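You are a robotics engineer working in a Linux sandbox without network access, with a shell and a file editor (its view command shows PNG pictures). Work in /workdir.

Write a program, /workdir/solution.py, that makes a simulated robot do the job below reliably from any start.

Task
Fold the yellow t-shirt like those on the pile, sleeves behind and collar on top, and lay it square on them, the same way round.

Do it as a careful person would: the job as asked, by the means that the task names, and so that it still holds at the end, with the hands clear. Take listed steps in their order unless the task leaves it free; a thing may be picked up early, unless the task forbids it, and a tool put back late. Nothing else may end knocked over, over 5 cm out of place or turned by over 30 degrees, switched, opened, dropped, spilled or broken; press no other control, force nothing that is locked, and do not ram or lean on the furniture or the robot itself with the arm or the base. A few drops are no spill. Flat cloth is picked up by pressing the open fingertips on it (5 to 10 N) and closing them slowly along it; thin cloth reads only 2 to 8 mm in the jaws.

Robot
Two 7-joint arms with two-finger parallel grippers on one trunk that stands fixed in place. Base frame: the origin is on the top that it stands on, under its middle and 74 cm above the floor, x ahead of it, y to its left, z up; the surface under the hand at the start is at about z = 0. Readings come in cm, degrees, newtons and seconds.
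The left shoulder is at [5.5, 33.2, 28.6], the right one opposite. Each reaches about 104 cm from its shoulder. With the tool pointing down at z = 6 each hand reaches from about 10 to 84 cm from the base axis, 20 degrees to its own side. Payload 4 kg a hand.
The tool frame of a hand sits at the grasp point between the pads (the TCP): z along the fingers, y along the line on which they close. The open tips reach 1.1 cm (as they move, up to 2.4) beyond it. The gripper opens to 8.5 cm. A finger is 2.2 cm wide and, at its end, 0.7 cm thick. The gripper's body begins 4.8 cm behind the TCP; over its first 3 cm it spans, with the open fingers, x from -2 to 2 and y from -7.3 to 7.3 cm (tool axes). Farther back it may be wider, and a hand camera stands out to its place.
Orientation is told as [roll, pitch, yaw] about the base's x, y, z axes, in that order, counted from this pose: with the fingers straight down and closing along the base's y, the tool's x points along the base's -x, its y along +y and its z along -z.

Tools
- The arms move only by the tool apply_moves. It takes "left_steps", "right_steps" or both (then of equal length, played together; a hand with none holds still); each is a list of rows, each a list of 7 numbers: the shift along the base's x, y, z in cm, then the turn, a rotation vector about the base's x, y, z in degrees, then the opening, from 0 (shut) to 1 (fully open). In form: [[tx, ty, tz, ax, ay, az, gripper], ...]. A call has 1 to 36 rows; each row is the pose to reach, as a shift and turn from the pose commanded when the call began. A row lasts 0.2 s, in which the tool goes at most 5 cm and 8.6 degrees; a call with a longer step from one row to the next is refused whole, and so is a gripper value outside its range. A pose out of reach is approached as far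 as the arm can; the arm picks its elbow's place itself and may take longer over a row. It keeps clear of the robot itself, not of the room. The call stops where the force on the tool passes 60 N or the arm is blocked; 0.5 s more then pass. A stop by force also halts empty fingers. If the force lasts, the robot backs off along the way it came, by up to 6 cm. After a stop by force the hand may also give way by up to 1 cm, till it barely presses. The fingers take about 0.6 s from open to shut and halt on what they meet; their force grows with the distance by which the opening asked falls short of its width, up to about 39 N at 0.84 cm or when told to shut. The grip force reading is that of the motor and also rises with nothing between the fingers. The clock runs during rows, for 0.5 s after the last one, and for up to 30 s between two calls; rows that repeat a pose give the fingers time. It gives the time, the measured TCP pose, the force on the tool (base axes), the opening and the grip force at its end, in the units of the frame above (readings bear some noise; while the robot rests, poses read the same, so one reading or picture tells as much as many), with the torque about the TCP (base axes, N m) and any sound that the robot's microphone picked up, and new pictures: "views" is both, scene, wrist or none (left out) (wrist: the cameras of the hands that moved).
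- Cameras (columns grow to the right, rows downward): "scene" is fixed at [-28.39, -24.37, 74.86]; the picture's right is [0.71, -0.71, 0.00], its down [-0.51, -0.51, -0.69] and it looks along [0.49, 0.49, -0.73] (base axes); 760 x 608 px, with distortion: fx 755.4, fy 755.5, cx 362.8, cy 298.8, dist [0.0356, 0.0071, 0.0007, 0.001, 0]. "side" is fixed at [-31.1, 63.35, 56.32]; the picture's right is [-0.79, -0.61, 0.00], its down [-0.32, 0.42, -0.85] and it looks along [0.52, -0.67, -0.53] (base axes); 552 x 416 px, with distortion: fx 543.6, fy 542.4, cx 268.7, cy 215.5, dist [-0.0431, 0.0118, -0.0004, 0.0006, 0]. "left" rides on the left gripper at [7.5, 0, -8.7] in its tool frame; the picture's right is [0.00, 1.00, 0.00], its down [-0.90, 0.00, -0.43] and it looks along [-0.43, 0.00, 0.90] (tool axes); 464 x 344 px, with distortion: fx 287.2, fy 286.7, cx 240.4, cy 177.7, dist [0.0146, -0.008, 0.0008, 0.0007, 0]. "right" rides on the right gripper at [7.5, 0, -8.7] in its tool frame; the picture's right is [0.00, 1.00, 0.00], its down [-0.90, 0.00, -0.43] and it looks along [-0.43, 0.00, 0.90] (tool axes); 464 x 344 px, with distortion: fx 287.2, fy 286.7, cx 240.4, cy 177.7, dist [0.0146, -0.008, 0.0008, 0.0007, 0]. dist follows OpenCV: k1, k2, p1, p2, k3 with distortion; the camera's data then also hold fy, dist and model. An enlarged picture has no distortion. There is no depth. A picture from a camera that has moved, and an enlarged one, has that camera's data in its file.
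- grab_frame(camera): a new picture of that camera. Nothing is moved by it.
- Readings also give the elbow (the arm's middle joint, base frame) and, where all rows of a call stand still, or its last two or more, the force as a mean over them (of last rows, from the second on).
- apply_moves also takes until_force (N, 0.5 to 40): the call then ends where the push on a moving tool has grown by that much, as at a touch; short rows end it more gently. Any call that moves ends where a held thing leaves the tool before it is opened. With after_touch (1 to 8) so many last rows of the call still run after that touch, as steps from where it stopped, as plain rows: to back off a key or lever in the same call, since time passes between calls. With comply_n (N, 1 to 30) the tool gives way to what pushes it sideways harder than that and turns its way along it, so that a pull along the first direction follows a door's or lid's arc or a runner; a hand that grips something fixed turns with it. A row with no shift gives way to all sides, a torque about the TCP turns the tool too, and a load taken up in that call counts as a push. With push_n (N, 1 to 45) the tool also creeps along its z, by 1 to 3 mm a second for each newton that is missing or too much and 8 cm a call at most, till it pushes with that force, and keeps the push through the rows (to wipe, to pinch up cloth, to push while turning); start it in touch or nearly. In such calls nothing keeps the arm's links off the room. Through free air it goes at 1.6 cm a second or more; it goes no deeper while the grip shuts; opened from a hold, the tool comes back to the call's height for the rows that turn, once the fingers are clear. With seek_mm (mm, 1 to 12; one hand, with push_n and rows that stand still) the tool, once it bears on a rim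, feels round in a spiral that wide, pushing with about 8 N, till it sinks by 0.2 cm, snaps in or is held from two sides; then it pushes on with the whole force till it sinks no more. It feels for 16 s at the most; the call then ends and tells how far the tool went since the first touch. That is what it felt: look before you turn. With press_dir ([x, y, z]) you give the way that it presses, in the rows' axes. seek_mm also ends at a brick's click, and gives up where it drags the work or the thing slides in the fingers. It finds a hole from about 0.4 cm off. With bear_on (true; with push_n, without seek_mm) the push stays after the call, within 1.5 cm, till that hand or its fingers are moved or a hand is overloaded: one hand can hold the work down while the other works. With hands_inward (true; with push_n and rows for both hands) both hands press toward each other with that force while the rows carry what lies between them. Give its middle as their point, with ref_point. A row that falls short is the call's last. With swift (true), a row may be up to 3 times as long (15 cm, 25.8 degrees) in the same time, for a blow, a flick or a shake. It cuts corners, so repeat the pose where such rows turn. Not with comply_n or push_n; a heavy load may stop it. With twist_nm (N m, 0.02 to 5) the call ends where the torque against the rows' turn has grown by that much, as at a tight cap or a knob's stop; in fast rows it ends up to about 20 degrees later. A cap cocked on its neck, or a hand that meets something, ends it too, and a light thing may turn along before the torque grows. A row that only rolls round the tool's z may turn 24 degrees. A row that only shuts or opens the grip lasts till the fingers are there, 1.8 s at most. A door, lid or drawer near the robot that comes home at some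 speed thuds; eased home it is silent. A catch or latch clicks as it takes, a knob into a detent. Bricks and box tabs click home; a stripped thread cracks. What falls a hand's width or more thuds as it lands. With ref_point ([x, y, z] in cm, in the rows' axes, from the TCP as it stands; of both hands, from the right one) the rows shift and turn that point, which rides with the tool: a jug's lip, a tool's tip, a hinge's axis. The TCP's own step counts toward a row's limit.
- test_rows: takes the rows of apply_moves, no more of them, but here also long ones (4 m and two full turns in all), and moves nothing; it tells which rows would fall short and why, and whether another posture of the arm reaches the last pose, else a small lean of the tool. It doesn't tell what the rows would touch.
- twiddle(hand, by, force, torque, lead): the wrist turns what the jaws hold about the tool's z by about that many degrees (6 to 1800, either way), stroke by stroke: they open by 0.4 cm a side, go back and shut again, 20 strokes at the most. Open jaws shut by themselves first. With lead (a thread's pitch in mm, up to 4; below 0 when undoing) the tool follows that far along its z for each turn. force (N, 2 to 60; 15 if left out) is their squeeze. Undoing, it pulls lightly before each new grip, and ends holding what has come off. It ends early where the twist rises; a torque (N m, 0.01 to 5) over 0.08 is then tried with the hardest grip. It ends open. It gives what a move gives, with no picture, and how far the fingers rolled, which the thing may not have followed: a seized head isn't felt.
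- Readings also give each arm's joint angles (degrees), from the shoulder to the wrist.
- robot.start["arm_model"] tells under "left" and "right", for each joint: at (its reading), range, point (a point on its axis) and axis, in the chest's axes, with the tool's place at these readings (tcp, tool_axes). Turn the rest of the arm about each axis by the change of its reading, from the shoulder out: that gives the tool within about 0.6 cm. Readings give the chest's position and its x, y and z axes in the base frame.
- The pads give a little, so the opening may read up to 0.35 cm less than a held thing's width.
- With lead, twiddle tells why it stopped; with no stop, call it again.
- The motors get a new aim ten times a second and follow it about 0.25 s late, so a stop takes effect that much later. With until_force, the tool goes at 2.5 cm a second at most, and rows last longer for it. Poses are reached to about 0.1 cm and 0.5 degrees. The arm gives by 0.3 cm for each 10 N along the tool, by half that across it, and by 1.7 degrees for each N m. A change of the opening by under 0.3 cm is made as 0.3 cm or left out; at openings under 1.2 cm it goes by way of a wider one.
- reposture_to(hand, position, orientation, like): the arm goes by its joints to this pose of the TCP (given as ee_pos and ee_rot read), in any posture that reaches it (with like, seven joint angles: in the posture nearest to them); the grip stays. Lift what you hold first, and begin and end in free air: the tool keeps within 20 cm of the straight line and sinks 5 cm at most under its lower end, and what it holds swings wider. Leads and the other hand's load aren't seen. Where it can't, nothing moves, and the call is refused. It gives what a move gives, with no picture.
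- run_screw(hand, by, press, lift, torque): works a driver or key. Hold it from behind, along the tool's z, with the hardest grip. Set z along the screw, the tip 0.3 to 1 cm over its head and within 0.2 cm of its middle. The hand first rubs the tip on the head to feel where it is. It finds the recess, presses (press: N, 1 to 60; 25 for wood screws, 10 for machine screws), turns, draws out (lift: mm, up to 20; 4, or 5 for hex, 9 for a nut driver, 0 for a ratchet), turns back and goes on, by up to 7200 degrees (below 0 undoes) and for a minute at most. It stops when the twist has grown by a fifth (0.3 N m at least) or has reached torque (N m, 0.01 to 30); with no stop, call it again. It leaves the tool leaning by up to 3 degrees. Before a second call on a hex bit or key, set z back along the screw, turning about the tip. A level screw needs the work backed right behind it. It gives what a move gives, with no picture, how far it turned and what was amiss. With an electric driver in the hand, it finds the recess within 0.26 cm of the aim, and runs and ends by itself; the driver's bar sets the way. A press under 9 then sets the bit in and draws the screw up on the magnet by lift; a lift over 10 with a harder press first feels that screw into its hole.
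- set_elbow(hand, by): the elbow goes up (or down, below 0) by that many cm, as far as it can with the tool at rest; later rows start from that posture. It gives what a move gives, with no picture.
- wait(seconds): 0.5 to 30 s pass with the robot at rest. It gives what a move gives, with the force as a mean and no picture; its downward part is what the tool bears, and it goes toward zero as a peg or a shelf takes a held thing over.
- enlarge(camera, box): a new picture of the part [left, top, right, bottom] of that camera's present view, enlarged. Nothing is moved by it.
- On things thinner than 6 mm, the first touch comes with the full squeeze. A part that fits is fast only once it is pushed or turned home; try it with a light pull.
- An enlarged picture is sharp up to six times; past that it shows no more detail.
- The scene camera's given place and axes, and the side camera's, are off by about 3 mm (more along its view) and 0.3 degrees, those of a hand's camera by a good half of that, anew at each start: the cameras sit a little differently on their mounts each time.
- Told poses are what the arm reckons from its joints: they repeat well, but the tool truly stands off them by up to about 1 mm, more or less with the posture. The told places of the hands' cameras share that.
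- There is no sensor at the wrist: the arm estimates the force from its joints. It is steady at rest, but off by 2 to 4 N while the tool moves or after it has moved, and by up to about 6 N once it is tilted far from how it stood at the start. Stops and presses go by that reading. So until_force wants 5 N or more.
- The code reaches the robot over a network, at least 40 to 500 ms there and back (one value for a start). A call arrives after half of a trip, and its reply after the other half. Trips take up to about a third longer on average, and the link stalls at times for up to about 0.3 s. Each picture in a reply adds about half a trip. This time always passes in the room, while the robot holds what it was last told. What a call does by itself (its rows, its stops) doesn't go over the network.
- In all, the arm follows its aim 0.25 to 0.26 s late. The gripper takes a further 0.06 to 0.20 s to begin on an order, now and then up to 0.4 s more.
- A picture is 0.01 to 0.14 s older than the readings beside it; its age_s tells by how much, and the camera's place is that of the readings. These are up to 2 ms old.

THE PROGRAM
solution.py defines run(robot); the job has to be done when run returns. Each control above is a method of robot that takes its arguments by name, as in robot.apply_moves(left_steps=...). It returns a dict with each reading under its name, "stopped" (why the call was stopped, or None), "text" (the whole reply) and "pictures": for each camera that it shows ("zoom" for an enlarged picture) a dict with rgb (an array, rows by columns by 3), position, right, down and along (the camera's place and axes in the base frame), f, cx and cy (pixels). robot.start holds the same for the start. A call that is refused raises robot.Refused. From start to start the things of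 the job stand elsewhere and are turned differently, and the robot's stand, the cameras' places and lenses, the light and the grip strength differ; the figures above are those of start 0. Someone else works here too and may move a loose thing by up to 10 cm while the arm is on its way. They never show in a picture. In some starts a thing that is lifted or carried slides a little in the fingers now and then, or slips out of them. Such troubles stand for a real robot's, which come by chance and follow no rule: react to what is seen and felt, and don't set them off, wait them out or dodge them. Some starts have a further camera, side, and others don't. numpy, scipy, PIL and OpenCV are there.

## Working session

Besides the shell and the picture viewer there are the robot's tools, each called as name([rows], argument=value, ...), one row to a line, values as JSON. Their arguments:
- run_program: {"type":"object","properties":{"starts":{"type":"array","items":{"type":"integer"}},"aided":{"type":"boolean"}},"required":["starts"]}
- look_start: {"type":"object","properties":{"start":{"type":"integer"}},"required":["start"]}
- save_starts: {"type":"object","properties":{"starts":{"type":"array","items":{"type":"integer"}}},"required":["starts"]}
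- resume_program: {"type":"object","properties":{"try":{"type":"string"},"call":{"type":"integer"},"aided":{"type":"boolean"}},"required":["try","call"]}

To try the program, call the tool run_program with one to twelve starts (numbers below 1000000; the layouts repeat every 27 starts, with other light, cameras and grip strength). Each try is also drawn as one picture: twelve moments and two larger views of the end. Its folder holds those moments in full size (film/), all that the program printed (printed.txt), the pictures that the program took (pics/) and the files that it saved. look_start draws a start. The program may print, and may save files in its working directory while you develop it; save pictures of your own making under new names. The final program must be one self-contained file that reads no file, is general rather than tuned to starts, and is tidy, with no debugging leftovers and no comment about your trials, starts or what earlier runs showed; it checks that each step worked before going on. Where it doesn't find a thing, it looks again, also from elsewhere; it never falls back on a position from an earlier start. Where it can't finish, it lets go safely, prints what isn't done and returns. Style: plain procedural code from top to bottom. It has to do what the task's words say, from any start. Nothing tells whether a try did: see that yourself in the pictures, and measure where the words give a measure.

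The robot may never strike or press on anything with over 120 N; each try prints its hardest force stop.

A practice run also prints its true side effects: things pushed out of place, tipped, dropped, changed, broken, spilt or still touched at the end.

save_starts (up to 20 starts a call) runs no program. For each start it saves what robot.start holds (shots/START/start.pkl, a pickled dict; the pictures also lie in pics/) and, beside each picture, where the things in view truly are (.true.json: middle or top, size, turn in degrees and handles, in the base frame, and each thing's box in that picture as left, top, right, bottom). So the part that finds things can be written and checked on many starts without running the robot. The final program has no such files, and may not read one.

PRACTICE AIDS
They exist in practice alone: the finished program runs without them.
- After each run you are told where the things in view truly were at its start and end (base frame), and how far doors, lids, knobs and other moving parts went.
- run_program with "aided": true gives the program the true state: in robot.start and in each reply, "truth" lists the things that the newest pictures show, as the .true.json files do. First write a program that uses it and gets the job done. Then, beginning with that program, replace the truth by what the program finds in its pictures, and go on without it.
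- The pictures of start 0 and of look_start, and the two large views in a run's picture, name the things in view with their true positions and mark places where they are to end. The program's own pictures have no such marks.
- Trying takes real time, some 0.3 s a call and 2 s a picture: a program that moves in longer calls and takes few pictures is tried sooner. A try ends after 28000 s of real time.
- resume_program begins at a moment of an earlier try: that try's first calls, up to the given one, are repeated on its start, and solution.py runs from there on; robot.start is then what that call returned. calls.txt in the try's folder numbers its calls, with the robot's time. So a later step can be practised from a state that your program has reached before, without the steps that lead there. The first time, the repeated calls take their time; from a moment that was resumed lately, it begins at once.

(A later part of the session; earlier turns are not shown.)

View /workdir/dev/v.png

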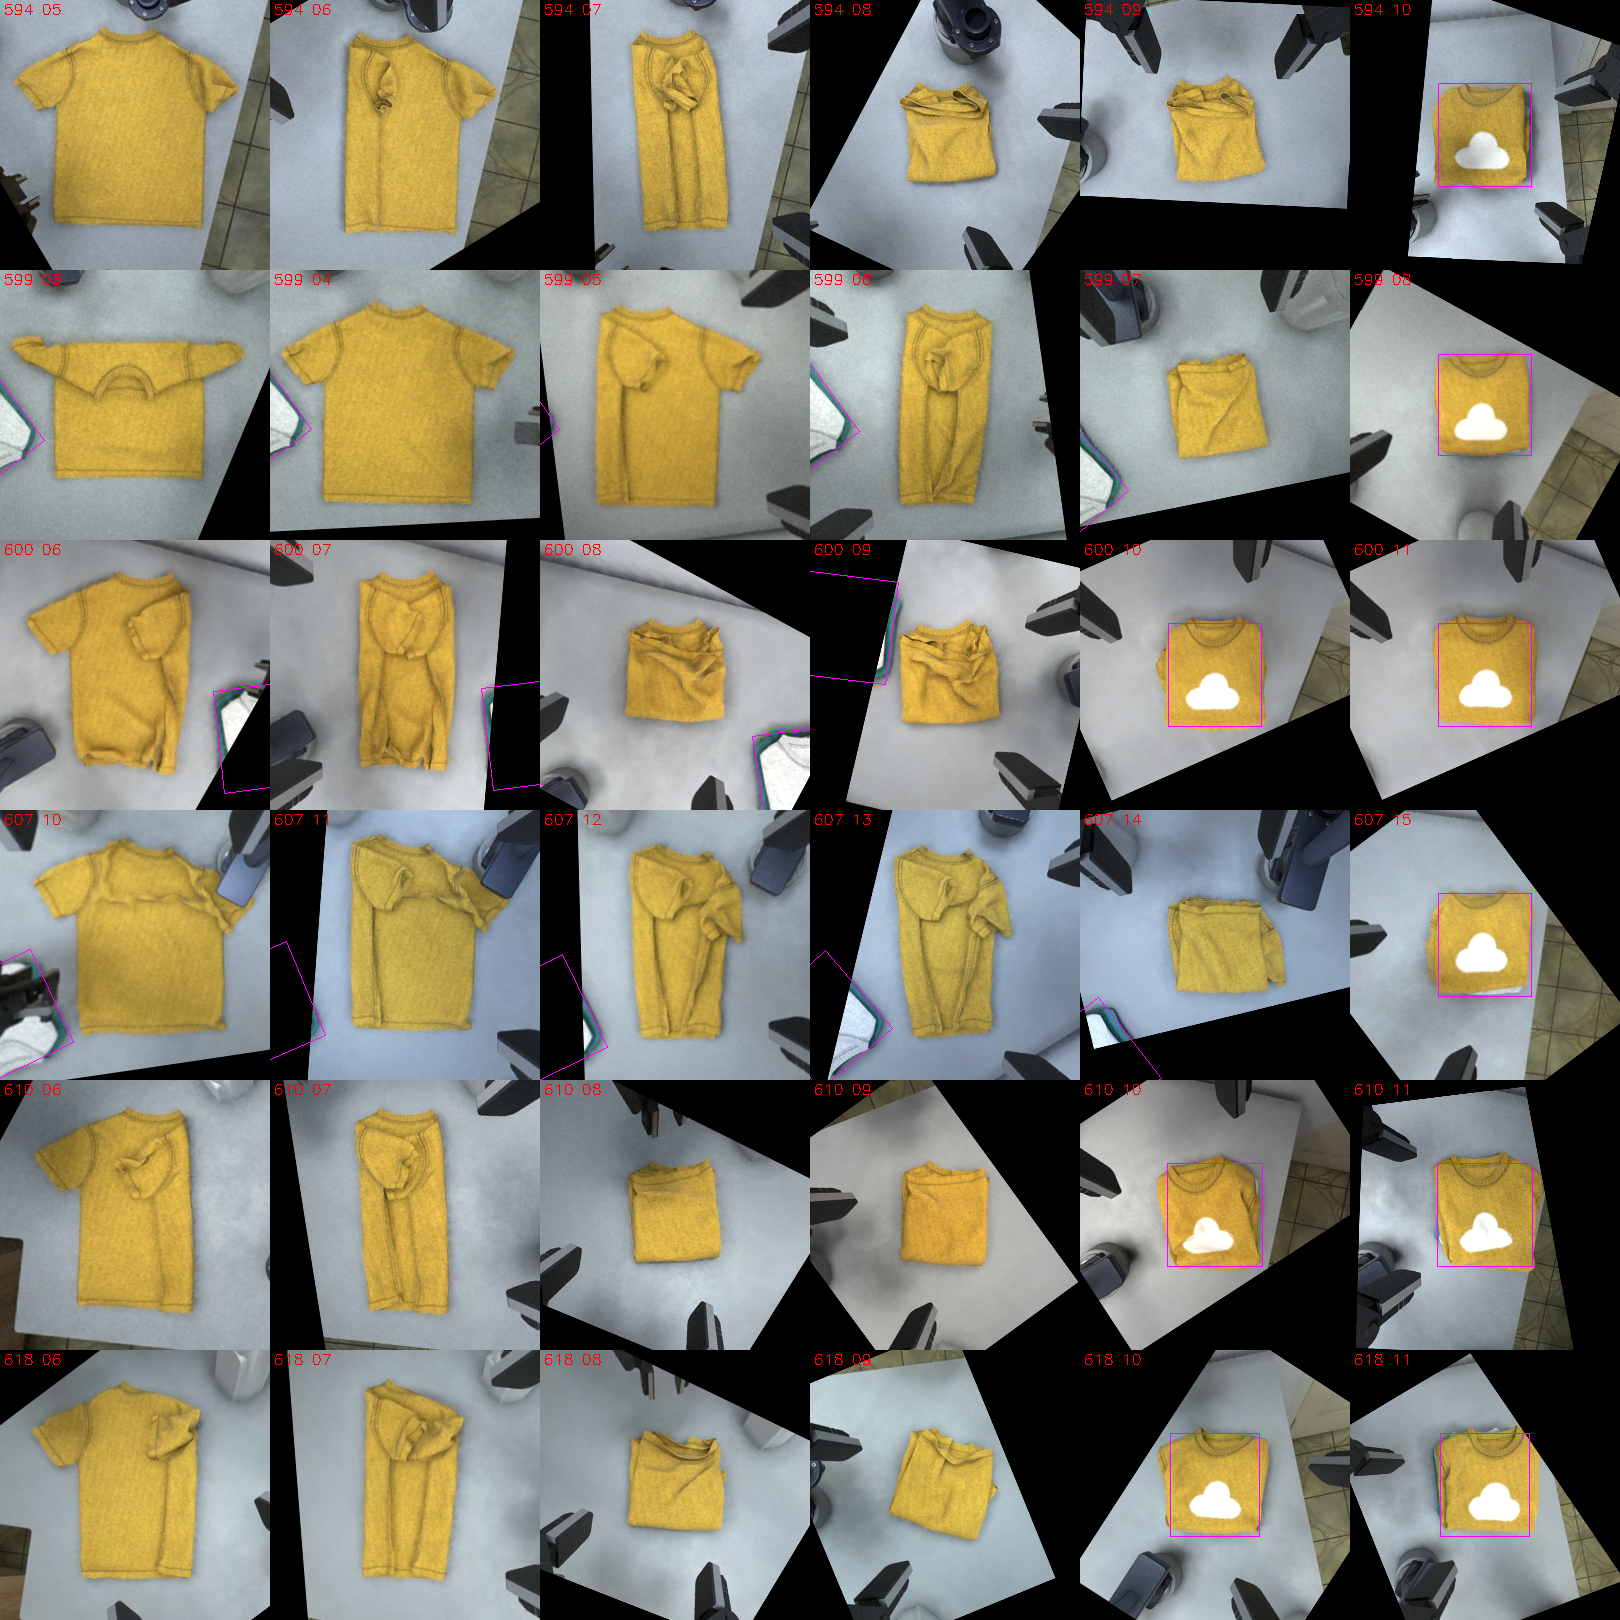

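```bash
cd /workdir; ls; wc -l dev/*.py; cat dev/arm.py
```

```text
dev
frames
pics
runs
shots
solution.py
start0
   135 dev/acts.py
   555 dev/arm.py
    35 dev/base0.py
   124 dev/base1.py
     8 dev/brief.py
    11 dev/build.py
    27 dev/common.py
    24 dev/fake.py
   379 dev/job.py
    35 dev/kin.py
    18 dev/looks.py
    20 dev/mont.py
    24 dev/note.py
   280 dev/plans.py
   258 dev/see.py
    21 dev/states.py
    21 dev/story.py
    11 dev/t1.py
    19 dev/t2.py
    43 dev/t3.py
    15 dev/t4.py
    19 dev/t5.py
    38 dev/t6.py
    16 dev/t7.py
    36 dev/t8.py
     2 dev/walls.py
  2174 total
import numpy as np
import cv2
from scipy import ndimage, sparse
from scipy.spatial import cKDTree
from scipy.spatial.transform import Rotation

HANDS = ("left", "right")
OTHER = {"left": "right", "right": "left"}
DOWN = np.diag([-1.0, 1.0, -1.0])      # tool axes at roll = pitch = yaw = 0
UP = np.array([0.0, 0.0, 1.0])
CROSS = np.cross(np.eye(3), np.eye(3)[:, None]).reshape(3, 9)        # makes a vector into its cross-product matrix
AJAR = 0.37                            # opening of empty hands, and before a pinch
HOVER = 9.0                            # fingertip height for moves with empty hands
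CEILING = 92.0                         # the arms stay about as low as the robot's head
NEVER = 1e3                            # cost of what cannot be done
SWEEP = np.array([1, 1, 0.7, 0.8, 0.4, 0.5, 0.25])        # how much of the arm each joint swings

# Balls that cover an arm: (share of the link, radius) and (place in the tool frame, radius).
UPPER_ARM = np.array([(0.0, 7.0), (0.25, 5.5), (0.5, 5.0), (0.75, 5.5), (1.0, 7.0)])
FOREARM = np.array([(0.28, 5.0), (0.52, 4.2), (0.76, 4.5), (1.0, 5.8)])
GRIPPER = np.array([(0, 0, -23, 4.5), (3.5, 2, -16, 4.2), (3.5, -2, -16, 4.2), (0, 0, -12, 4.3), (7.5, 0, -9, 3.2),
                    (0, 3, -6, 3.2), (0, -3, -6, 3.2), (0, 0, -1, 2.5)])
RADII = np.r_[UPPER_ARM[:, 1], FOREARM[:, 1], GRIPPER[:, 3]]
# Balls that cover the trunk: foot, plate, mast and head.
TRUNK = np.array([(0, 0, 3, 6.0)] + [(x, 0, 10, 3.8) for x in (-10, -5, 0, 4)]
                 + [(-16 * k / 18, 0, 10 + 60 * k / 18, 2.0) for k in range(19)] + [(-14, 0, 80, 8.0)])

now = {"missed": []}                   # the robot, its last reply, what it was last told and postures that it didn't get to
room = {}                              # the robot's posts, the wall, the table top and the pile


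class Trouble(Exception):
    """A step that could not be done."""


# ---------------------------------------------------------------- geometry

def unit(v):
    return v / np.maximum(np.linalg.norm(v, axis=-1, keepdims=True), 1e-9)


def heading(v):
    return np.degrees(np.arctan2(v[..., 1], v[..., 0]))


def toward(angle):
    return np.stack([np.cos(np.radians(angle)), np.sin(np.radians(angle))], -1)


def across(way):
    """The direction to the left of a level one."""
    return np.stack([-way[..., 1], way[..., 0]], -1)


def wrapped(angle):
    return (angle + 180) % 360 - 180


def at_height(xy, z):
    xy = np.asarray(xy, float)
    return np.concatenate([xy, np.broadcast_to(z, xy.shape[:-1])[..., None]], -1)


def turn(axis, degrees):
    """Rotation matrices about unit axes; both may be arrays."""
    k = (axis @ CROSS).reshape(axis.shape + (3,))
    a = np.radians(degrees)[..., None, None]
    return np.eye(3) + np.sin(a) * k + (1 - np.cos(a)) * (k @ k)


def finer(path, parts):
    """A path, along the first axis, with each step cut into parts."""
    shares = (np.arange(parts) / parts).reshape((1, -1) + (1,) * (path.ndim - 1))
    return np.concatenate([(path[:-1, None] + shares * np.diff(path, axis=0)[:, None]).reshape((-1,) + path.shape[1:]), path[-1:]])


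def off_pile(points):
    """How far places lie from the pile's edge; below 0 on it."""
    pile = room["pile"]
    beyond = np.abs((np.asarray(points) - pile["middle"]) @ np.stack([pile["way"], across(pile["way"])], 1)) - pile["size"] / 2 - 0.1
    return np.linalg.norm(np.maximum(beyond, 0), axis=-1) + np.minimum(beyond.max(-1), 0)


def tip_length(opening):
    """How far the fingertips reach beyond the TCP."""
    return np.interp(opening, [0, 0.4, 0.5, 0.6, 0.8, 1], [2.35, 2.27, 2.2, 2.08, 1.7, 1.1])


# ---------------------------------------------------------------- arm model

def read_arms(start):
    chest = np.array(start["chest position"])
    for hand in HANDS:
        model = {key: np.array(value, float) for key, value in start["arm_model"][hand].items()}
        model["point"] += chest
        model["tcp"] += chest
        model["axis"] = unit(model["axis"])
        model["tool_axes"] = Rotation.from_matrix(model["tool_axes"].T).as_matrix()
        now[hand] = {"model": model, "opening": 1.0, "aim": None}
        points, axes, _, _ = forward(hand, np.zeros(7))
        model["sign"] = np.sign(axes.sum(1))
        model["shoulder"] = np.r_[points[0, :2], points[1, 2]]
        model["column"] = np.array([(*points[0, :2], z, 5.3) for z in (3, 9, 15, 21)])
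        model["plain"] = plain_postures(hand)
    room["posts"] = np.r_[TRUNK, now["left"]["model"]["column"], now["right"]["model"]["column"]]


def forward(hand, joints):
    """Joint places, joint axes, TCP and tool axes for an array of postures."""
    model = now[hand]["model"]
    frame = np.broadcast_to(np.eye(3), joints.shape[:-1] + (3, 3))
    shift, points, axes = 0, [], []
    for i in range(7):
        points.append(frame @ model["point"][i] + shift)
        axes.append(frame @ model["axis"][i])
        frame = frame @ turn(model["axis"][i], joints[..., i] - model["at"][i])
        shift = points[-1] - frame @ model["point"][i]
    return np.stack(points, -2), np.stack(axes, -2), frame @ model["tcp"] + shift, frame @ model["tool_axes"]


def inverse(hand, joints, tcp, tool, rounds):
    """Move postures to TCP poses with the least joint motion, as the arm does; also gives what is left."""
    low, high = now[hand]["model"]["range"].T
    for k in range(rounds + 1):
        points, axes, here, frame = forward(hand, joints)
        twist = np.cross(frame, tool, axis=-2).sum(-1) / 2
        miss = np.concatenate([tcp - here, 30 * twist], -1)
        if k == rounds:
            return joints, np.linalg.norm(tcp - here, axis=-1) + 10 * np.linalg.norm(tool - frame, axis=(-1, -2))
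        rates = np.concatenate([np.cross(axes, here[..., None, :] - points), 30 * axes], -1)
        step = np.degrees(rates @ np.linalg.solve(np.swapaxes(rates, -1, -2) @ rates + 4 * np.eye(6), miss[..., None]))[..., 0]
        joints = np.clip(joints + step / np.maximum(1, np.abs(step).max(-1, keepdims=True) / 25), low, high)


def postures_for(hand, tcp, tool, swing):
    """Elbow-up postures for TCP poses, with the elbow swung sideways by about `swing`; the arm never turns through its outer side."""
    model = now[hand]["model"]
    inward = heading(-model["shoulder"])
    way = inward + wrapped(heading(tcp - 31 * tool[..., 2] - model["shoulder"]) - inward)
    first, roll = np.clip(way + swing / 2, -155, 155), wrapped(way - heading(tool[..., 1]) - 90)
    seed = np.stack(np.broadcast_arrays(first, 30, way - first - 0.2 * swing, 95, 0.3 * swing, 55, roll), -1)
    return inverse(hand, seed * model["sign"], tcp, tool, 12)


def plain_postures(hand):
    """A net of postures round the shoulder, with the elbow up and the fingers down."""
    shoulder = now[hand]["model"]["shoulder"]
    way, out, z, roll = (a.ravel() for a in np.meshgrid(heading(-shoulder) + np.arange(-175, 176, 14), [22, 31, 43, 57], [15, 28, 42], [-90, 90]))
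    joints, miss = postures_for(hand, at_height(shoulder[:2] + out[:, None] * toward(way), z), turn(UP, way + roll) @ DOWN, 0 * way)
    return joints[strain(hand, joints, miss) < 3]


def balls(hand, joints):
    points, _, tcp, tool = forward(hand, joints)
    shoulder, elbow, wrist = (points[..., i, None, :] for i in (1, 3, 5))
    return np.concatenate([shoulder + (elbow - shoulder) * UPPER_ARM[:, :1], elbow + (wrist - elbow) * FOREARM[:, :1],
                           tcp[..., None, :] + GRIPPER[:, :3] @ np.swapaxes(tool, -1, -2)], -2)


def gap(centres, radii, others, other_radii):
    """Least distance between two sets of balls."""
    centres, others = centres.astype(np.float32), others.astype(np.float32)
    apart = -2 * centres @ np.swapaxes(others, -1, -2).copy()
    apart += (centres ** 2).sum(-1)[..., :, None] + 0.01
    apart += (others ** 2).sum(-1)[..., None, :]
    np.sqrt(apart, out=apart)
    apart -= (radii[:, None] + other_radii).astype(np.float32)
    return apart.reshape(apart.shape[:-2] + (-1,)).min(-1).astype(float)


def clearance(hand, body):
    """Distance of an arm's balls from the walls, the table, the ceiling, the trunk and both arms' columns."""
    fixed = np.r_[TRUNK, now[OTHER[hand]]["model"]["column"]]
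    own = np.r_[now[hand]["model"]["column"], [(*now[hand]["model"]["shoulder"], 6.5)]]
    least = np.minimum(gap(body, RADII, fixed[:, :3], fixed[:, 3]), gap(body[..., 8:, :], RADII[8:], own[:, :3], own[:, 3]) - 2)
    least = np.minimum(least, gap(body[..., 10:, :], RADII[10:], body[..., 1:3, :], RADII[1:3]) - 1)
    least = np.minimum(least, np.minimum((body[..., :-1, 2] - RADII[:-1]).min(-1) + 1, CEILING - (body[..., 2] + RADII).max(-1)))
    normals, distances = room["walls"]
    return np.minimum(least, (distances - 2 - body[..., :2] @ normals.T - RADII[:, None]).min((-1, -2)))


def crowding(distance):
    return np.where(distance < 0, NEVER - distance, np.maximum(4 - distance, 0) ** 2 / 4 + 4 * np.maximum(2 - distance, 0))


def strain(hand, joints, miss):
    """The cost of postures that miss their pose, are near a joint's end or are twisted."""
    low, high = now[hand]["model"]["range"].T
    margin = np.minimum(joints - low, high - joints).min(-1)
    twist = (np.maximum(np.abs(joints[..., [2, 4]]) - 60, 0) ** 2).sum(-1) / 1000
    return np.where((miss > 1) | (margin < 3), NEVER + miss, np.maximum(20 - margin, 0) ** 2 / 100 + twist)


def posture_cost(hand, joints, miss, body):
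    return strain(hand, joints, miss) + crowding(clearance(hand, body))


def joints_now(hand):
    return np.array(now["reply"][hand + "_joint angles"], float)


# ---------------------------------------------------------------- planning of grips

def leaning(lean, yaw):
    """Tool axes with the fingers slanted toward the vector `lean`, by its length in degrees."""
    return turn(unit(np.cross(at_height(lean, 0), UP)), np.linalg.norm(lean, axis=-1)) @ turn(UP, yaw) @ DOWN


def grip_ways(hand, grip, partner, limit):
    """Ways for one hand to carry out a grip, leaning as it needs to: costs, first postures, tool axes and balls along its path."""
    if limit < 0:
        return None
    spin = np.broadcast_to(grip.get("spin", 0), len(grip["path"]))
    skew, swing = (a.reshape(-1, 1) for a in np.meshgrid(np.arange(0.0, 360, 30), [0, -50, 50]))
    yaw = grip["closing"] - 90 + skew
    cost = grip.get("fussy", 24) * np.sin(np.radians(skew)) ** 2 + (swing / 80) ** 2
    changes = np.r_[[(0, 0)], 12 * toward(np.arange(0, 360, 60)), 24 * toward(np.arange(30, 360, 60))]
    trail = []
    for k, tip in enumerate(grip["path"]):
        if k == 0 or grip.get("press"):        # both fingertips stay at one height
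            lean = toward(yaw + spin[k]) * np.array([0, -10, 10, -20, 20, -30, 30])[:, None]
        else:
            lean = lean + changes
            cost = cost + (changes ** 2).sum(1) / 2000
        tool = leaning(lean, yaw + spin[k])
        tcp = tip - tip_length(0) * tool[..., 2]
        joints, miss = postures_for(hand, tcp, tool, swing) if k == 0 else inverse(hand, joints, tcp, tool, 3)
        body = balls(hand, joints)
        cost = cost + posture_cost(hand, joints, miss, body) / 2 + (lean ** 2).sum(-1) / (2500 if k else 300)
        guess = 0
        if partner is not None:
            beside = partner["path"][k] + np.array([8, 16, 24, 32])[:, None] * UP
            guess = np.maximum(6 - gap(body, RADII, beside, 4.5), 0) ** 2 / 12
        alive = np.flatnonzero(cost.min(1) < cost.min() + 15)
        pick = alive[:, None], (cost + guess)[alive].argmin(1)[:, None]
        cost, lean, joints, yaw = cost[pick], lean[pick], joints[pick], yaw[alive]
        trail = [[part[alive] for part in step] for step in trail] + [[joints, tool[pick]]]
        if cost.min() > limit:
            return None
    joints, tools = (np.concatenate(part, 1) for part in zip(*trail))
    tip = at_height(grip["path"][0][:2], HOVER + 0.7 * grip["path"][0][2])
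    above, miss = inverse(hand, joints[:, 0], tip - tip_length(0) * tools[:, 0, :, 2], tools[:, 0], 4)
    bodies = balls(hand, np.concatenate([above[None], finer(joints.swapaxes(0, 1), 3)]).swapaxes(0, 1))
    cost = cost[:, 0] + strain(hand, above, miss) + crowding(clearance(hand, bodies).min(1)) + np.abs(above - joints_now(hand)).max(1) / 300
    for missed in now["missed"]:
        cost += 15 * (np.abs(above - missed).max(1) < 20)
    return cost, above, tools, bodies


def path_cost(paths):
    """The cost of fingers that pass close by the pile, and of cloth between two hands that brushes a post."""
    tips = finer(paths.swapaxes(0, 1), 3)
    low = tips[tips[..., 2] < room["pile"]["top"] - 0.8]
    cost = crowding(off_pile(low[:, :2]).min(initial=99) - 2) + crowding(off_pile(tips[0, tips[0, :, 2] < 2, :2]).min(initial=99) - 3.2)
    if len(paths) == 2:
        cloth = np.linspace(tips[:, 0], tips[:, 1], 9)
        cloth = np.r_[cloth.reshape(-1, 3), at_height(cloth[2:-2, tips[..., 2].min(1) > 12, :2], 9).reshape(-1, 3)]
        cost += crowding(gap(cloth, np.zeros(len(cloth)), room["posts"][:, :3], room["posts"][:, 3]) + 0.5)
    return cost


def paths_of(grips):
    return np.array([grip["path"] for grip in grips])


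def plan_grips(grips, limit=NEVER / 2):
    """Share one or two grips out among the hands; gives the cost and each hand's grip, first posture and tool axes."""
    best, toll = (limit, None), path_cost(paths_of(grips))
    for order in (HANDS, HANDS[::-1]):
        ways = []
        for hand, grip, partner in zip(order, grips, grips[::-1] if len(grips) == 2 else [None]):
            ways.append(grip_ways(hand, grip, partner, best[0] - toll - sum(way[0].min() for way in ways)))
            if ways[-1] is None:
                break
        else:
            cost = ways[0][0] + toll
            if len(grips) == 2:
                apart = gap(ways[0][3][:, None], RADII, ways[1][3][None], RADII).min(-1)
                cost = cost[:, None] + ways[1][0] + crowding(apart - 0.5) + np.maximum(9 - apart, 0) / 3
            pick = np.unravel_index(cost.argmin(), cost.shape)
            if cost[pick] < best[0]:
                best = (cost[pick], {hand: dict(grip, joints=way[1][i], tools=way[2][i], bodies=way[3][i])
                                     for hand, grip, way, i in zip(order, grips, ways, pick)})
    return best if best[1] else (NEVER, None)


# ---------------------------------------------------------------- moving

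def find_route(hand, start, goal, other_joints, margin):
    """Postures that lead one empty hand to the goal posture past the room and the other arm, or None."""
    other = balls(OTHER[hand], other_joints)

    def spare(joints):
        body = balls(hand, joints)
        return np.minimum(np.minimum(clearance(hand, body), gap(body, RADII, other, RADII) - margin), 3 * (body[..., -1, 2] - HOVER - 1))

    def spare_between(firsts, seconds):
        counts = (np.abs((seconds - firsts) * SWEEP).max(1) / 5).astype(int) + 3
        starts, link = np.cumsum(counts) - counts, np.repeat(np.arange(len(counts)), counts)
        shares = (np.arange(len(link)) - starts[link]) / (counts[link] - 1)
        return np.minimum.reduceat(spare(firsts[link] + shares[:, None] * (seconds - firsts)[link]), starts)

    ends = np.stack([start, goal])
    least = spare(ends)
    if np.abs(goal - start).max() < 3:
        return []
    if least[1] < -1:
        return None
    if spare_between(ends[:1], ends[1:])[0] > min(least.min(), 4) - 0.5:
        return [goal]
    _, _, tcp, tool = forward(hand, ends)
    shifts = np.array([at_height(far * toward(way), rise) for way in range(0, 360, 45) for far, rise in ((8, 0), (10, 10), (22, 6))])
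    aside, miss = inverse(hand, np.repeat(ends[:, None], len(shifts), 1), tcp[:, None] + shifts, tool[:, None], 6)
    plain = now[hand]["model"]["plain"]
    nodes = np.r_[aside[strain(hand, aside, miss) < 4], plain[np.abs(plain[:, 0] - ends[:, 0].mean()) < np.ptp(ends[:, 0]) / 2 + 70]]
    nodes = np.r_[ends, nodes[spare(nodes) > min(least.min(), 1.5)]]
    lengths = np.linalg.norm((nodes[:, None] - nodes) * SWEEP, axis=-1)
    is_plain = np.isin(nodes[:, 0], plain[:, 0])
    linked = lengths.argsort(1).argsort(1) < 7
    linked |= (lengths + NEVER * ~is_plain).argsort(1).argsort(1) < np.where(np.arange(len(nodes)) < 2, 40, 5)[:, None]
    linked[0, 1] = True
    firsts, seconds = np.nonzero(np.triu(linked | linked.T, 1))
    spares = np.full(lengths.shape, -NEVER)
    spares[firsts, seconds] = spares[seconds, firsts] = spare_between(nodes[firsts], nodes[seconds])
    tolls = np.where(spares > min(least.min() - 0.5, 1), (lengths + 3) * (1 + np.maximum(5 - spares, 0) ** 2 / 4), 0)
    effort, before = sparse.csgraph.dijkstra(tolls, False, 1, return_predecessors=True)
    if np.isinf(effort[0]):
        return None
    route = [0]
    while route[-1] != 1:
        route.append(before[route[-1]])
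    stops = []
    while len(route) > 1:              # cut the corners where that brings the arm no nearer to anything
        enough = np.minimum(np.minimum.accumulate(spares[route[:-1], route[1:]]), 4.5) - 0.3
        route = route[np.flatnonzero(spare_between(nodes[[route[0]] * len(enough)], nodes[route[1:]]) > enough)[-1] + 1:]
        stops.append(nodes[route[0]])
    return stops


def hop_to(hand, goal, retries=1):
    """Go straight to a posture by the joints, in hops that keep the tool near a straight line; tells whether the arm got there."""
    path = np.linspace(joints_now(hand), goal, 9)
    _, _, tcp, tool = forward(hand, path)
    bow = np.linalg.norm(tcp - np.linspace(tcp[0], tcp[-1], 9), axis=1).max()
    if bow > 13 or tcp[:, 2].min() < tcp[[0, -1], 2].min() - 3 or np.abs((goal - path[0]) * SWEEP).max() > 80:
        return hop_to(hand, path[4]) and hop_to(hand, goal)
    angles = Rotation.from_matrix(tool[-1] @ DOWN).as_euler("xyz", degrees=True)
    try:
        now["reply"] = now["robot"].reposture_to(hand=hand, position=tcp[-1].tolist(), orientation=angles.tolist(), like=goal.tolist())
    except now["robot"].Refused:
        note('REFUSED', [], hand, path[0].round(), goal.round(), joints_now(OTHER[hand]).round(), traceback.format_exc()[-260:].split(chr(10))[-2])
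        return retries > 0 and hop_to(hand, path[4], 0) and hop_to(hand, goal, 0)
    now[hand]["aim"] = None
    astray = np.linalg.norm(balls(hand, joints_now(hand)) - balls(hand, goal), axis=1).max()
    note('hop', [hand], hand, goal.round().astype(int).tolist(), *(['ASTRAY', round(astray), joints_now(hand).round()] if astray > 3 else []))
    if now["reply"]["stopped"]:
        raise Trouble("the arm was stopped on its way")
    return astray < 6


def rest_postures(hand):
    """The present posture and plain ones with room round them, the nearest first."""
    joints = now[hand]["model"]["plain"]
    joints = joints[clearance(hand, balls(hand, joints)) > 3]
    return np.r_[[joints_now(hand)], joints[np.argsort(np.abs(joints - joints_now(hand)) @ SWEEP)]]


def out_of_the_way(hand, bodies, spare=6.0):
    """The nearest rest posture that keeps the spare distance, or most of it, from the other arm's balls."""
    rests = rest_postures(hand)
    return rests[np.minimum(gap(balls(hand, rests)[:, None], RADII, bodies, RADII).min(1), spare).argmax()]


def take_postures(goals):
    """Bring the empty hands to the given postures, one after the other; an arm in the way draws back first. Tells whether it could."""
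    tries = 0
    for margin, drawn_back in ((2, 0), (2, 1), (2, 2), (0, 0), (0, 1), (0, 2)):
        for first, second in (HANDS, HANDS[::-1]) * (tries < 2):
            legs = [(hand, goals.get(hand, joints_now(hand))) for hand in (first, second)]
            for hand in (second, first)[:drawn_back]:
                sweep = balls(OTHER[hand], np.linspace(joints_now(OTHER[hand]), dict(legs)[OTHER[hand]], 6))
                legs.insert(0, (hand, out_of_the_way(hand, sweep, 10)))
            joints, stops = {hand: joints_now(hand) for hand in HANDS}, []
            for hand, goal in legs:
                route = find_route(hand, joints[hand], goal, joints[OTHER[hand]], margin)
                if route is None:
                    break
                joints[hand] = goal
                stops += [(hand, stop) for stop in route]
            else:
                if all(hop_to(hand, stop) for hand, stop in stops):
                    return True
                tries += 1
    now["missed"] += goals.values()
    note('NO WAY', [], {h: (joints_now(h).round().tolist(), g.round().tolist()) for h, g in goals.items()})
    return False


def aim_now(hand):
    """The pose that the hand was last told, or where it stands if it did not get there."""
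    reply = now["reply"]
    return now[hand]["aim"] or (np.array(reply[hand + "_ee_pos"]),
                                Rotation.from_euler("xyz", reply[hand + "_ee_rot"], degrees=True).as_matrix() @ DOWN)


def rows_for(hand, goals):
    """Goals (TCP, tool axes, opening) as rows of a call."""
    origin, frame = aim_now(hand)
    return [np.r_[tcp - origin, Rotation.from_matrix(tool @ frame.T).as_rotvec(degrees=True), opening].tolist() for tcp, tool, opening in goals]


def would_arrive(legs):
    """Whether the robot says that the hands get through their goals."""
    text = now["robot"].test_rows(**{hand + "_steps": rows_for(hand, leg) for hand, leg in legs.items()})["text"]
    note('test', [], text[:200])
    return "short" not in text


def move(legs, speed=4.0, **options):
    """Move hands through lists of goals, in step with each other; tells whether they arrived."""
    last = {hand: (*aim_now(hand), now[hand]["opening"]) for hand in legs}
    steps = {hand: [] for hand in legs}
    for goals in zip(*legs.values()):
        goals = dict(zip(legs, goals))
        turns = {hand: Rotation.from_matrix(goals[hand][1] @ last[hand][1].T).as_rotvec() for hand in legs}
        count = max(max(np.linalg.norm(goals[hand][0] - last[hand][0]) / speed, np.linalg.norm(turns[hand]) / 0.14) for hand in legs)
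        for hand, (tcp, tool, opening) in last.items():
            steps[hand] += [(tcp + (goals[hand][0] - tcp) * share, Rotation.from_rotvec(turns[hand] * share).as_matrix() @ tool,
                             opening + (goals[hand][2] - opening) * share) for share in np.linspace(0, 1, int(count) + 2)[1:]]
        last = goals
    if len(steps[hand]) > 36:
        half = len(legs[hand]) // 2
        return all(move({hand: leg[part] for hand, leg in legs.items()}, speed, **options) for part in (np.s_[:half], np.s_[half:]))
    reply = now["reply"] = now["robot"].apply_moves(**{hand + "_steps": rows_for(hand, steps[hand]) for hand in legs}, **options)
    arrived = not reply["stopped"] and all(np.linalg.norm(last[hand][0] - reply[hand + "_ee_pos"]) < 1.2 for hand in legs)
    for hand in legs:
        now[hand].update(opening=last[hand][2], aim=last[hand][:2] if arrived else None)
    note('move', list(legs), arrived)
    return arrived


def set_fingers(hands, opening):
    move({hand: [(*aim_now(hand), opening)] for hand in hands})


def fingertips_at(tip, tool, opening):
    """The goal of a move that puts the lowest edge of the fingertips at the height of `tip`."""
    low_edge = 0.9 * abs(tool[2, 0]) + (0.7 + 4.25 * opening) * abs(tool[2, 1])
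    return np.asarray(tip) - tip_length(opening) * tool[:, 2] + low_edge * UP, tool, opening


# ---------------------------------------------------------------- cameras

def project(picture, points):
    """Pixels and depths of points in the base frame."""
    offset = np.asarray(points, float) - picture["position"]
    depth = offset @ picture["along"]
    x, y = (offset @ picture[axis] / np.maximum(depth, 1e-6) for axis in ("right", "down"))
    square = x * x + y * y
    k1, k2, p1, p2, k3 = picture.get("dist", np.zeros(5))
    scale = 1 + square * (k1 + square * (k2 + square * k3))
    x, y = x * scale + 2 * p1 * x * y + p2 * (square + 2 * x * x), y * scale + p1 * (square + 2 * y * y) + 2 * p2 * x * y
    pixels = np.stack([picture["f"] * x + picture["cx"], picture.get("fy", picture["f"]) * y + picture["cy"]], -1)
    return np.where(((square < 2) & (depth > 0))[..., None], pixels, -10), depth


def sight_gap(eye, targets, centres, radii):
    """How far the lines from an eye to the targets pass from some balls."""
    rays = targets - eye[..., None, :]
    lengths = np.linalg.norm(rays, axis=-1)[..., None]
    offsets = centres - eye[..., None, :]
    along = unit(rays) @ np.swapaxes(offsets, -1, -2)
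    nearest = np.clip(along, 0, lengths)
    return (np.sqrt(np.maximum((offsets ** 2).sum(-1)[..., None, :] - 2 * nearest * along + nearest ** 2, 0)) - radii).min(-1)


def camera_mount(hand):
    """Place and axes (right, down, along) of a hand's camera in its tool frame."""
    start = now["robot"].start
    picture = start["pictures"][hand]
    tool = Rotation.from_euler("xyz", start[hand + "_ee_rot"], degrees=True).as_matrix() @ DOWN
    axes = np.array([picture[name] for name in ("right", "down", "along")]).T
    return tool.T @ (np.array(picture["position"]) - start[hand + "_ee_pos"]), tool.T @ axes


def in_frame(picture, pixels, opening):
    """Which pixels lie inside a picture and, for a hand's camera, clear of the fingers with their opening."""
    height, width = picture["rgb"].shape[:2]
    column, row = pixels[..., 0], pixels[..., 1]
    lowest = 0.99 if opening is None else np.where(np.abs(column - picture["cx"]) < 70 * (opening > 0.9), 0.85, 0.6)
    return (column > 4) & (column < width - 4) & (row > 4) & (row < lowest * height)


def plan_look(hand, targets, distance, upright, used):
    """A few unlike ways for a hand's camera to see the targets well, each with its cost, hand, posture and eye point."""
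    place, axes = camera_mount(hand)
    picture = now["robot"].start["pictures"][hand]
    slants = [(0, 0)] + [(tilt, way) for tilt in (12, 24, 36, 48) for way in range(0, 360, 45)]
    tilt, way, roll, far = np.array([(*slant, roll, far) for slant in slants for roll in range(0, 360, 30) for far in (1, 1.15, 1.3)], float).T
    camera = turn(at_height(toward(way), 0), tilt) @ turn(UP, roll) @ DOWN
    eye = targets.mean(0) - (distance * far)[:, None] * unit(camera @ [0, -0.2, 1])
    tool = camera @ axes.T
    joints, miss = postures_for(hand, eye - tool @ place, tool, 0 * tilt)
    body = balls(hand, joints)
    local = (targets - eye[:, None]) @ camera
    seen = in_frame(picture, picture["f"] * local[..., :2] / np.maximum(local[..., 2:], 1) + (picture["cx"], picture["cy"]), 1)
    seen &= (sight_gap(eye, targets, room["posts"][:, :3], room["posts"][:, 3]) > 0) & (sight_gap(eye, targets, body[:, :9], RADII[:9]) > 0)
    cost = (posture_cost(hand, joints, miss, body) + 80 * (1 - seen.mean(1)) + upright * (tilt / 18) ** 2 + 3 * (far - 1)
            + np.abs(joints - joints_now(hand)).max(1) / 150)
    for missed in now["missed"]:
        cost += 15 * (np.abs(joints - missed).max(1) < 20)
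    for earlier in used:
        cost += np.maximum(18 - np.linalg.norm((eye - earlier["position"])[:, :2], axis=1), 0)
    picks = []
    for i in np.argsort(cost)[:200]:
        if cost[i] < NEVER and len(picks) < 5 and all(np.abs(joints[i] - joints[k])[:6].max() > 25 for k in picks):
            picks.append(i)
    return [(cost[i], hand, joints[i], eye[i]) for i in picks]


def look_at(targets, distance, upright=1.0, used=()):
    """A list with a hand camera's picture of the targets, taken away from the used pictures; empty if no hand gets there."""
    plans = [plan for hand in HANDS for plan in plan_look(hand, targets, distance, upright, used)]
    for cost, hand, joints, eye in sorted(plans, key=lambda plan: plan[0]):
        other = OTHER[hand]
        rests = rest_postures(other)
        bodies = balls(other, rests)
        spare = np.minimum(sight_gap(eye, targets, bodies, RADII).min(1), gap(bodies, RADII, balls(hand, joints), RADII) - 3)
        pick = np.minimum(spare, 3).argmax()
        if take_postures({hand: joints, other: rests[pick]} if pick else {hand: joints}):
            note('look', [], hand, round(cost, 1))
            set_fingers([hand], 1)
            picture = seen_by(hand, now["robot"].grab_frame(camera=hand))
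            set_fingers([hand], AJAR)
            return [picture]
        note('no way to look', [], hand, round(cost, 1))
    return []


def seen_by(camera, reply):
    """A camera's picture, with a mask of the pixels that the robot itself doesn't cover."""
    picture = dict(reply["pictures"][camera])
    rows, columns = np.indices(picture["rgb"].shape[:2])
    clear = in_frame(picture, np.stack([columns, rows], -1), now[camera]["opening"] if camera in HANDS else None).astype(np.uint8)
    parts = [room["posts"]]
    for hand in HANDS:
        body = np.c_[balls(hand, joints_now(hand)), RADII][:9 if hand == camera else None]
        parts += [body, (body[1:] + body[:-1]) / 2]
    parts = np.concatenate(parts)
    for pixel, depth, radius in zip(*project(picture, parts[:, :3]), parts[:, 3]):
        if depth > radius + 3 and tuple(pixel) != (-10, -10):
            cv2.circle(clear, tuple(pixel.astype(int).tolist()), int(picture["f"] * (radius + 0.5) / (depth - radius / 2)), 0, -1)
    picture["clear"] = clear
    return picture
exec(open('/workdir/dev/note.py').read())  # DEBUG
```

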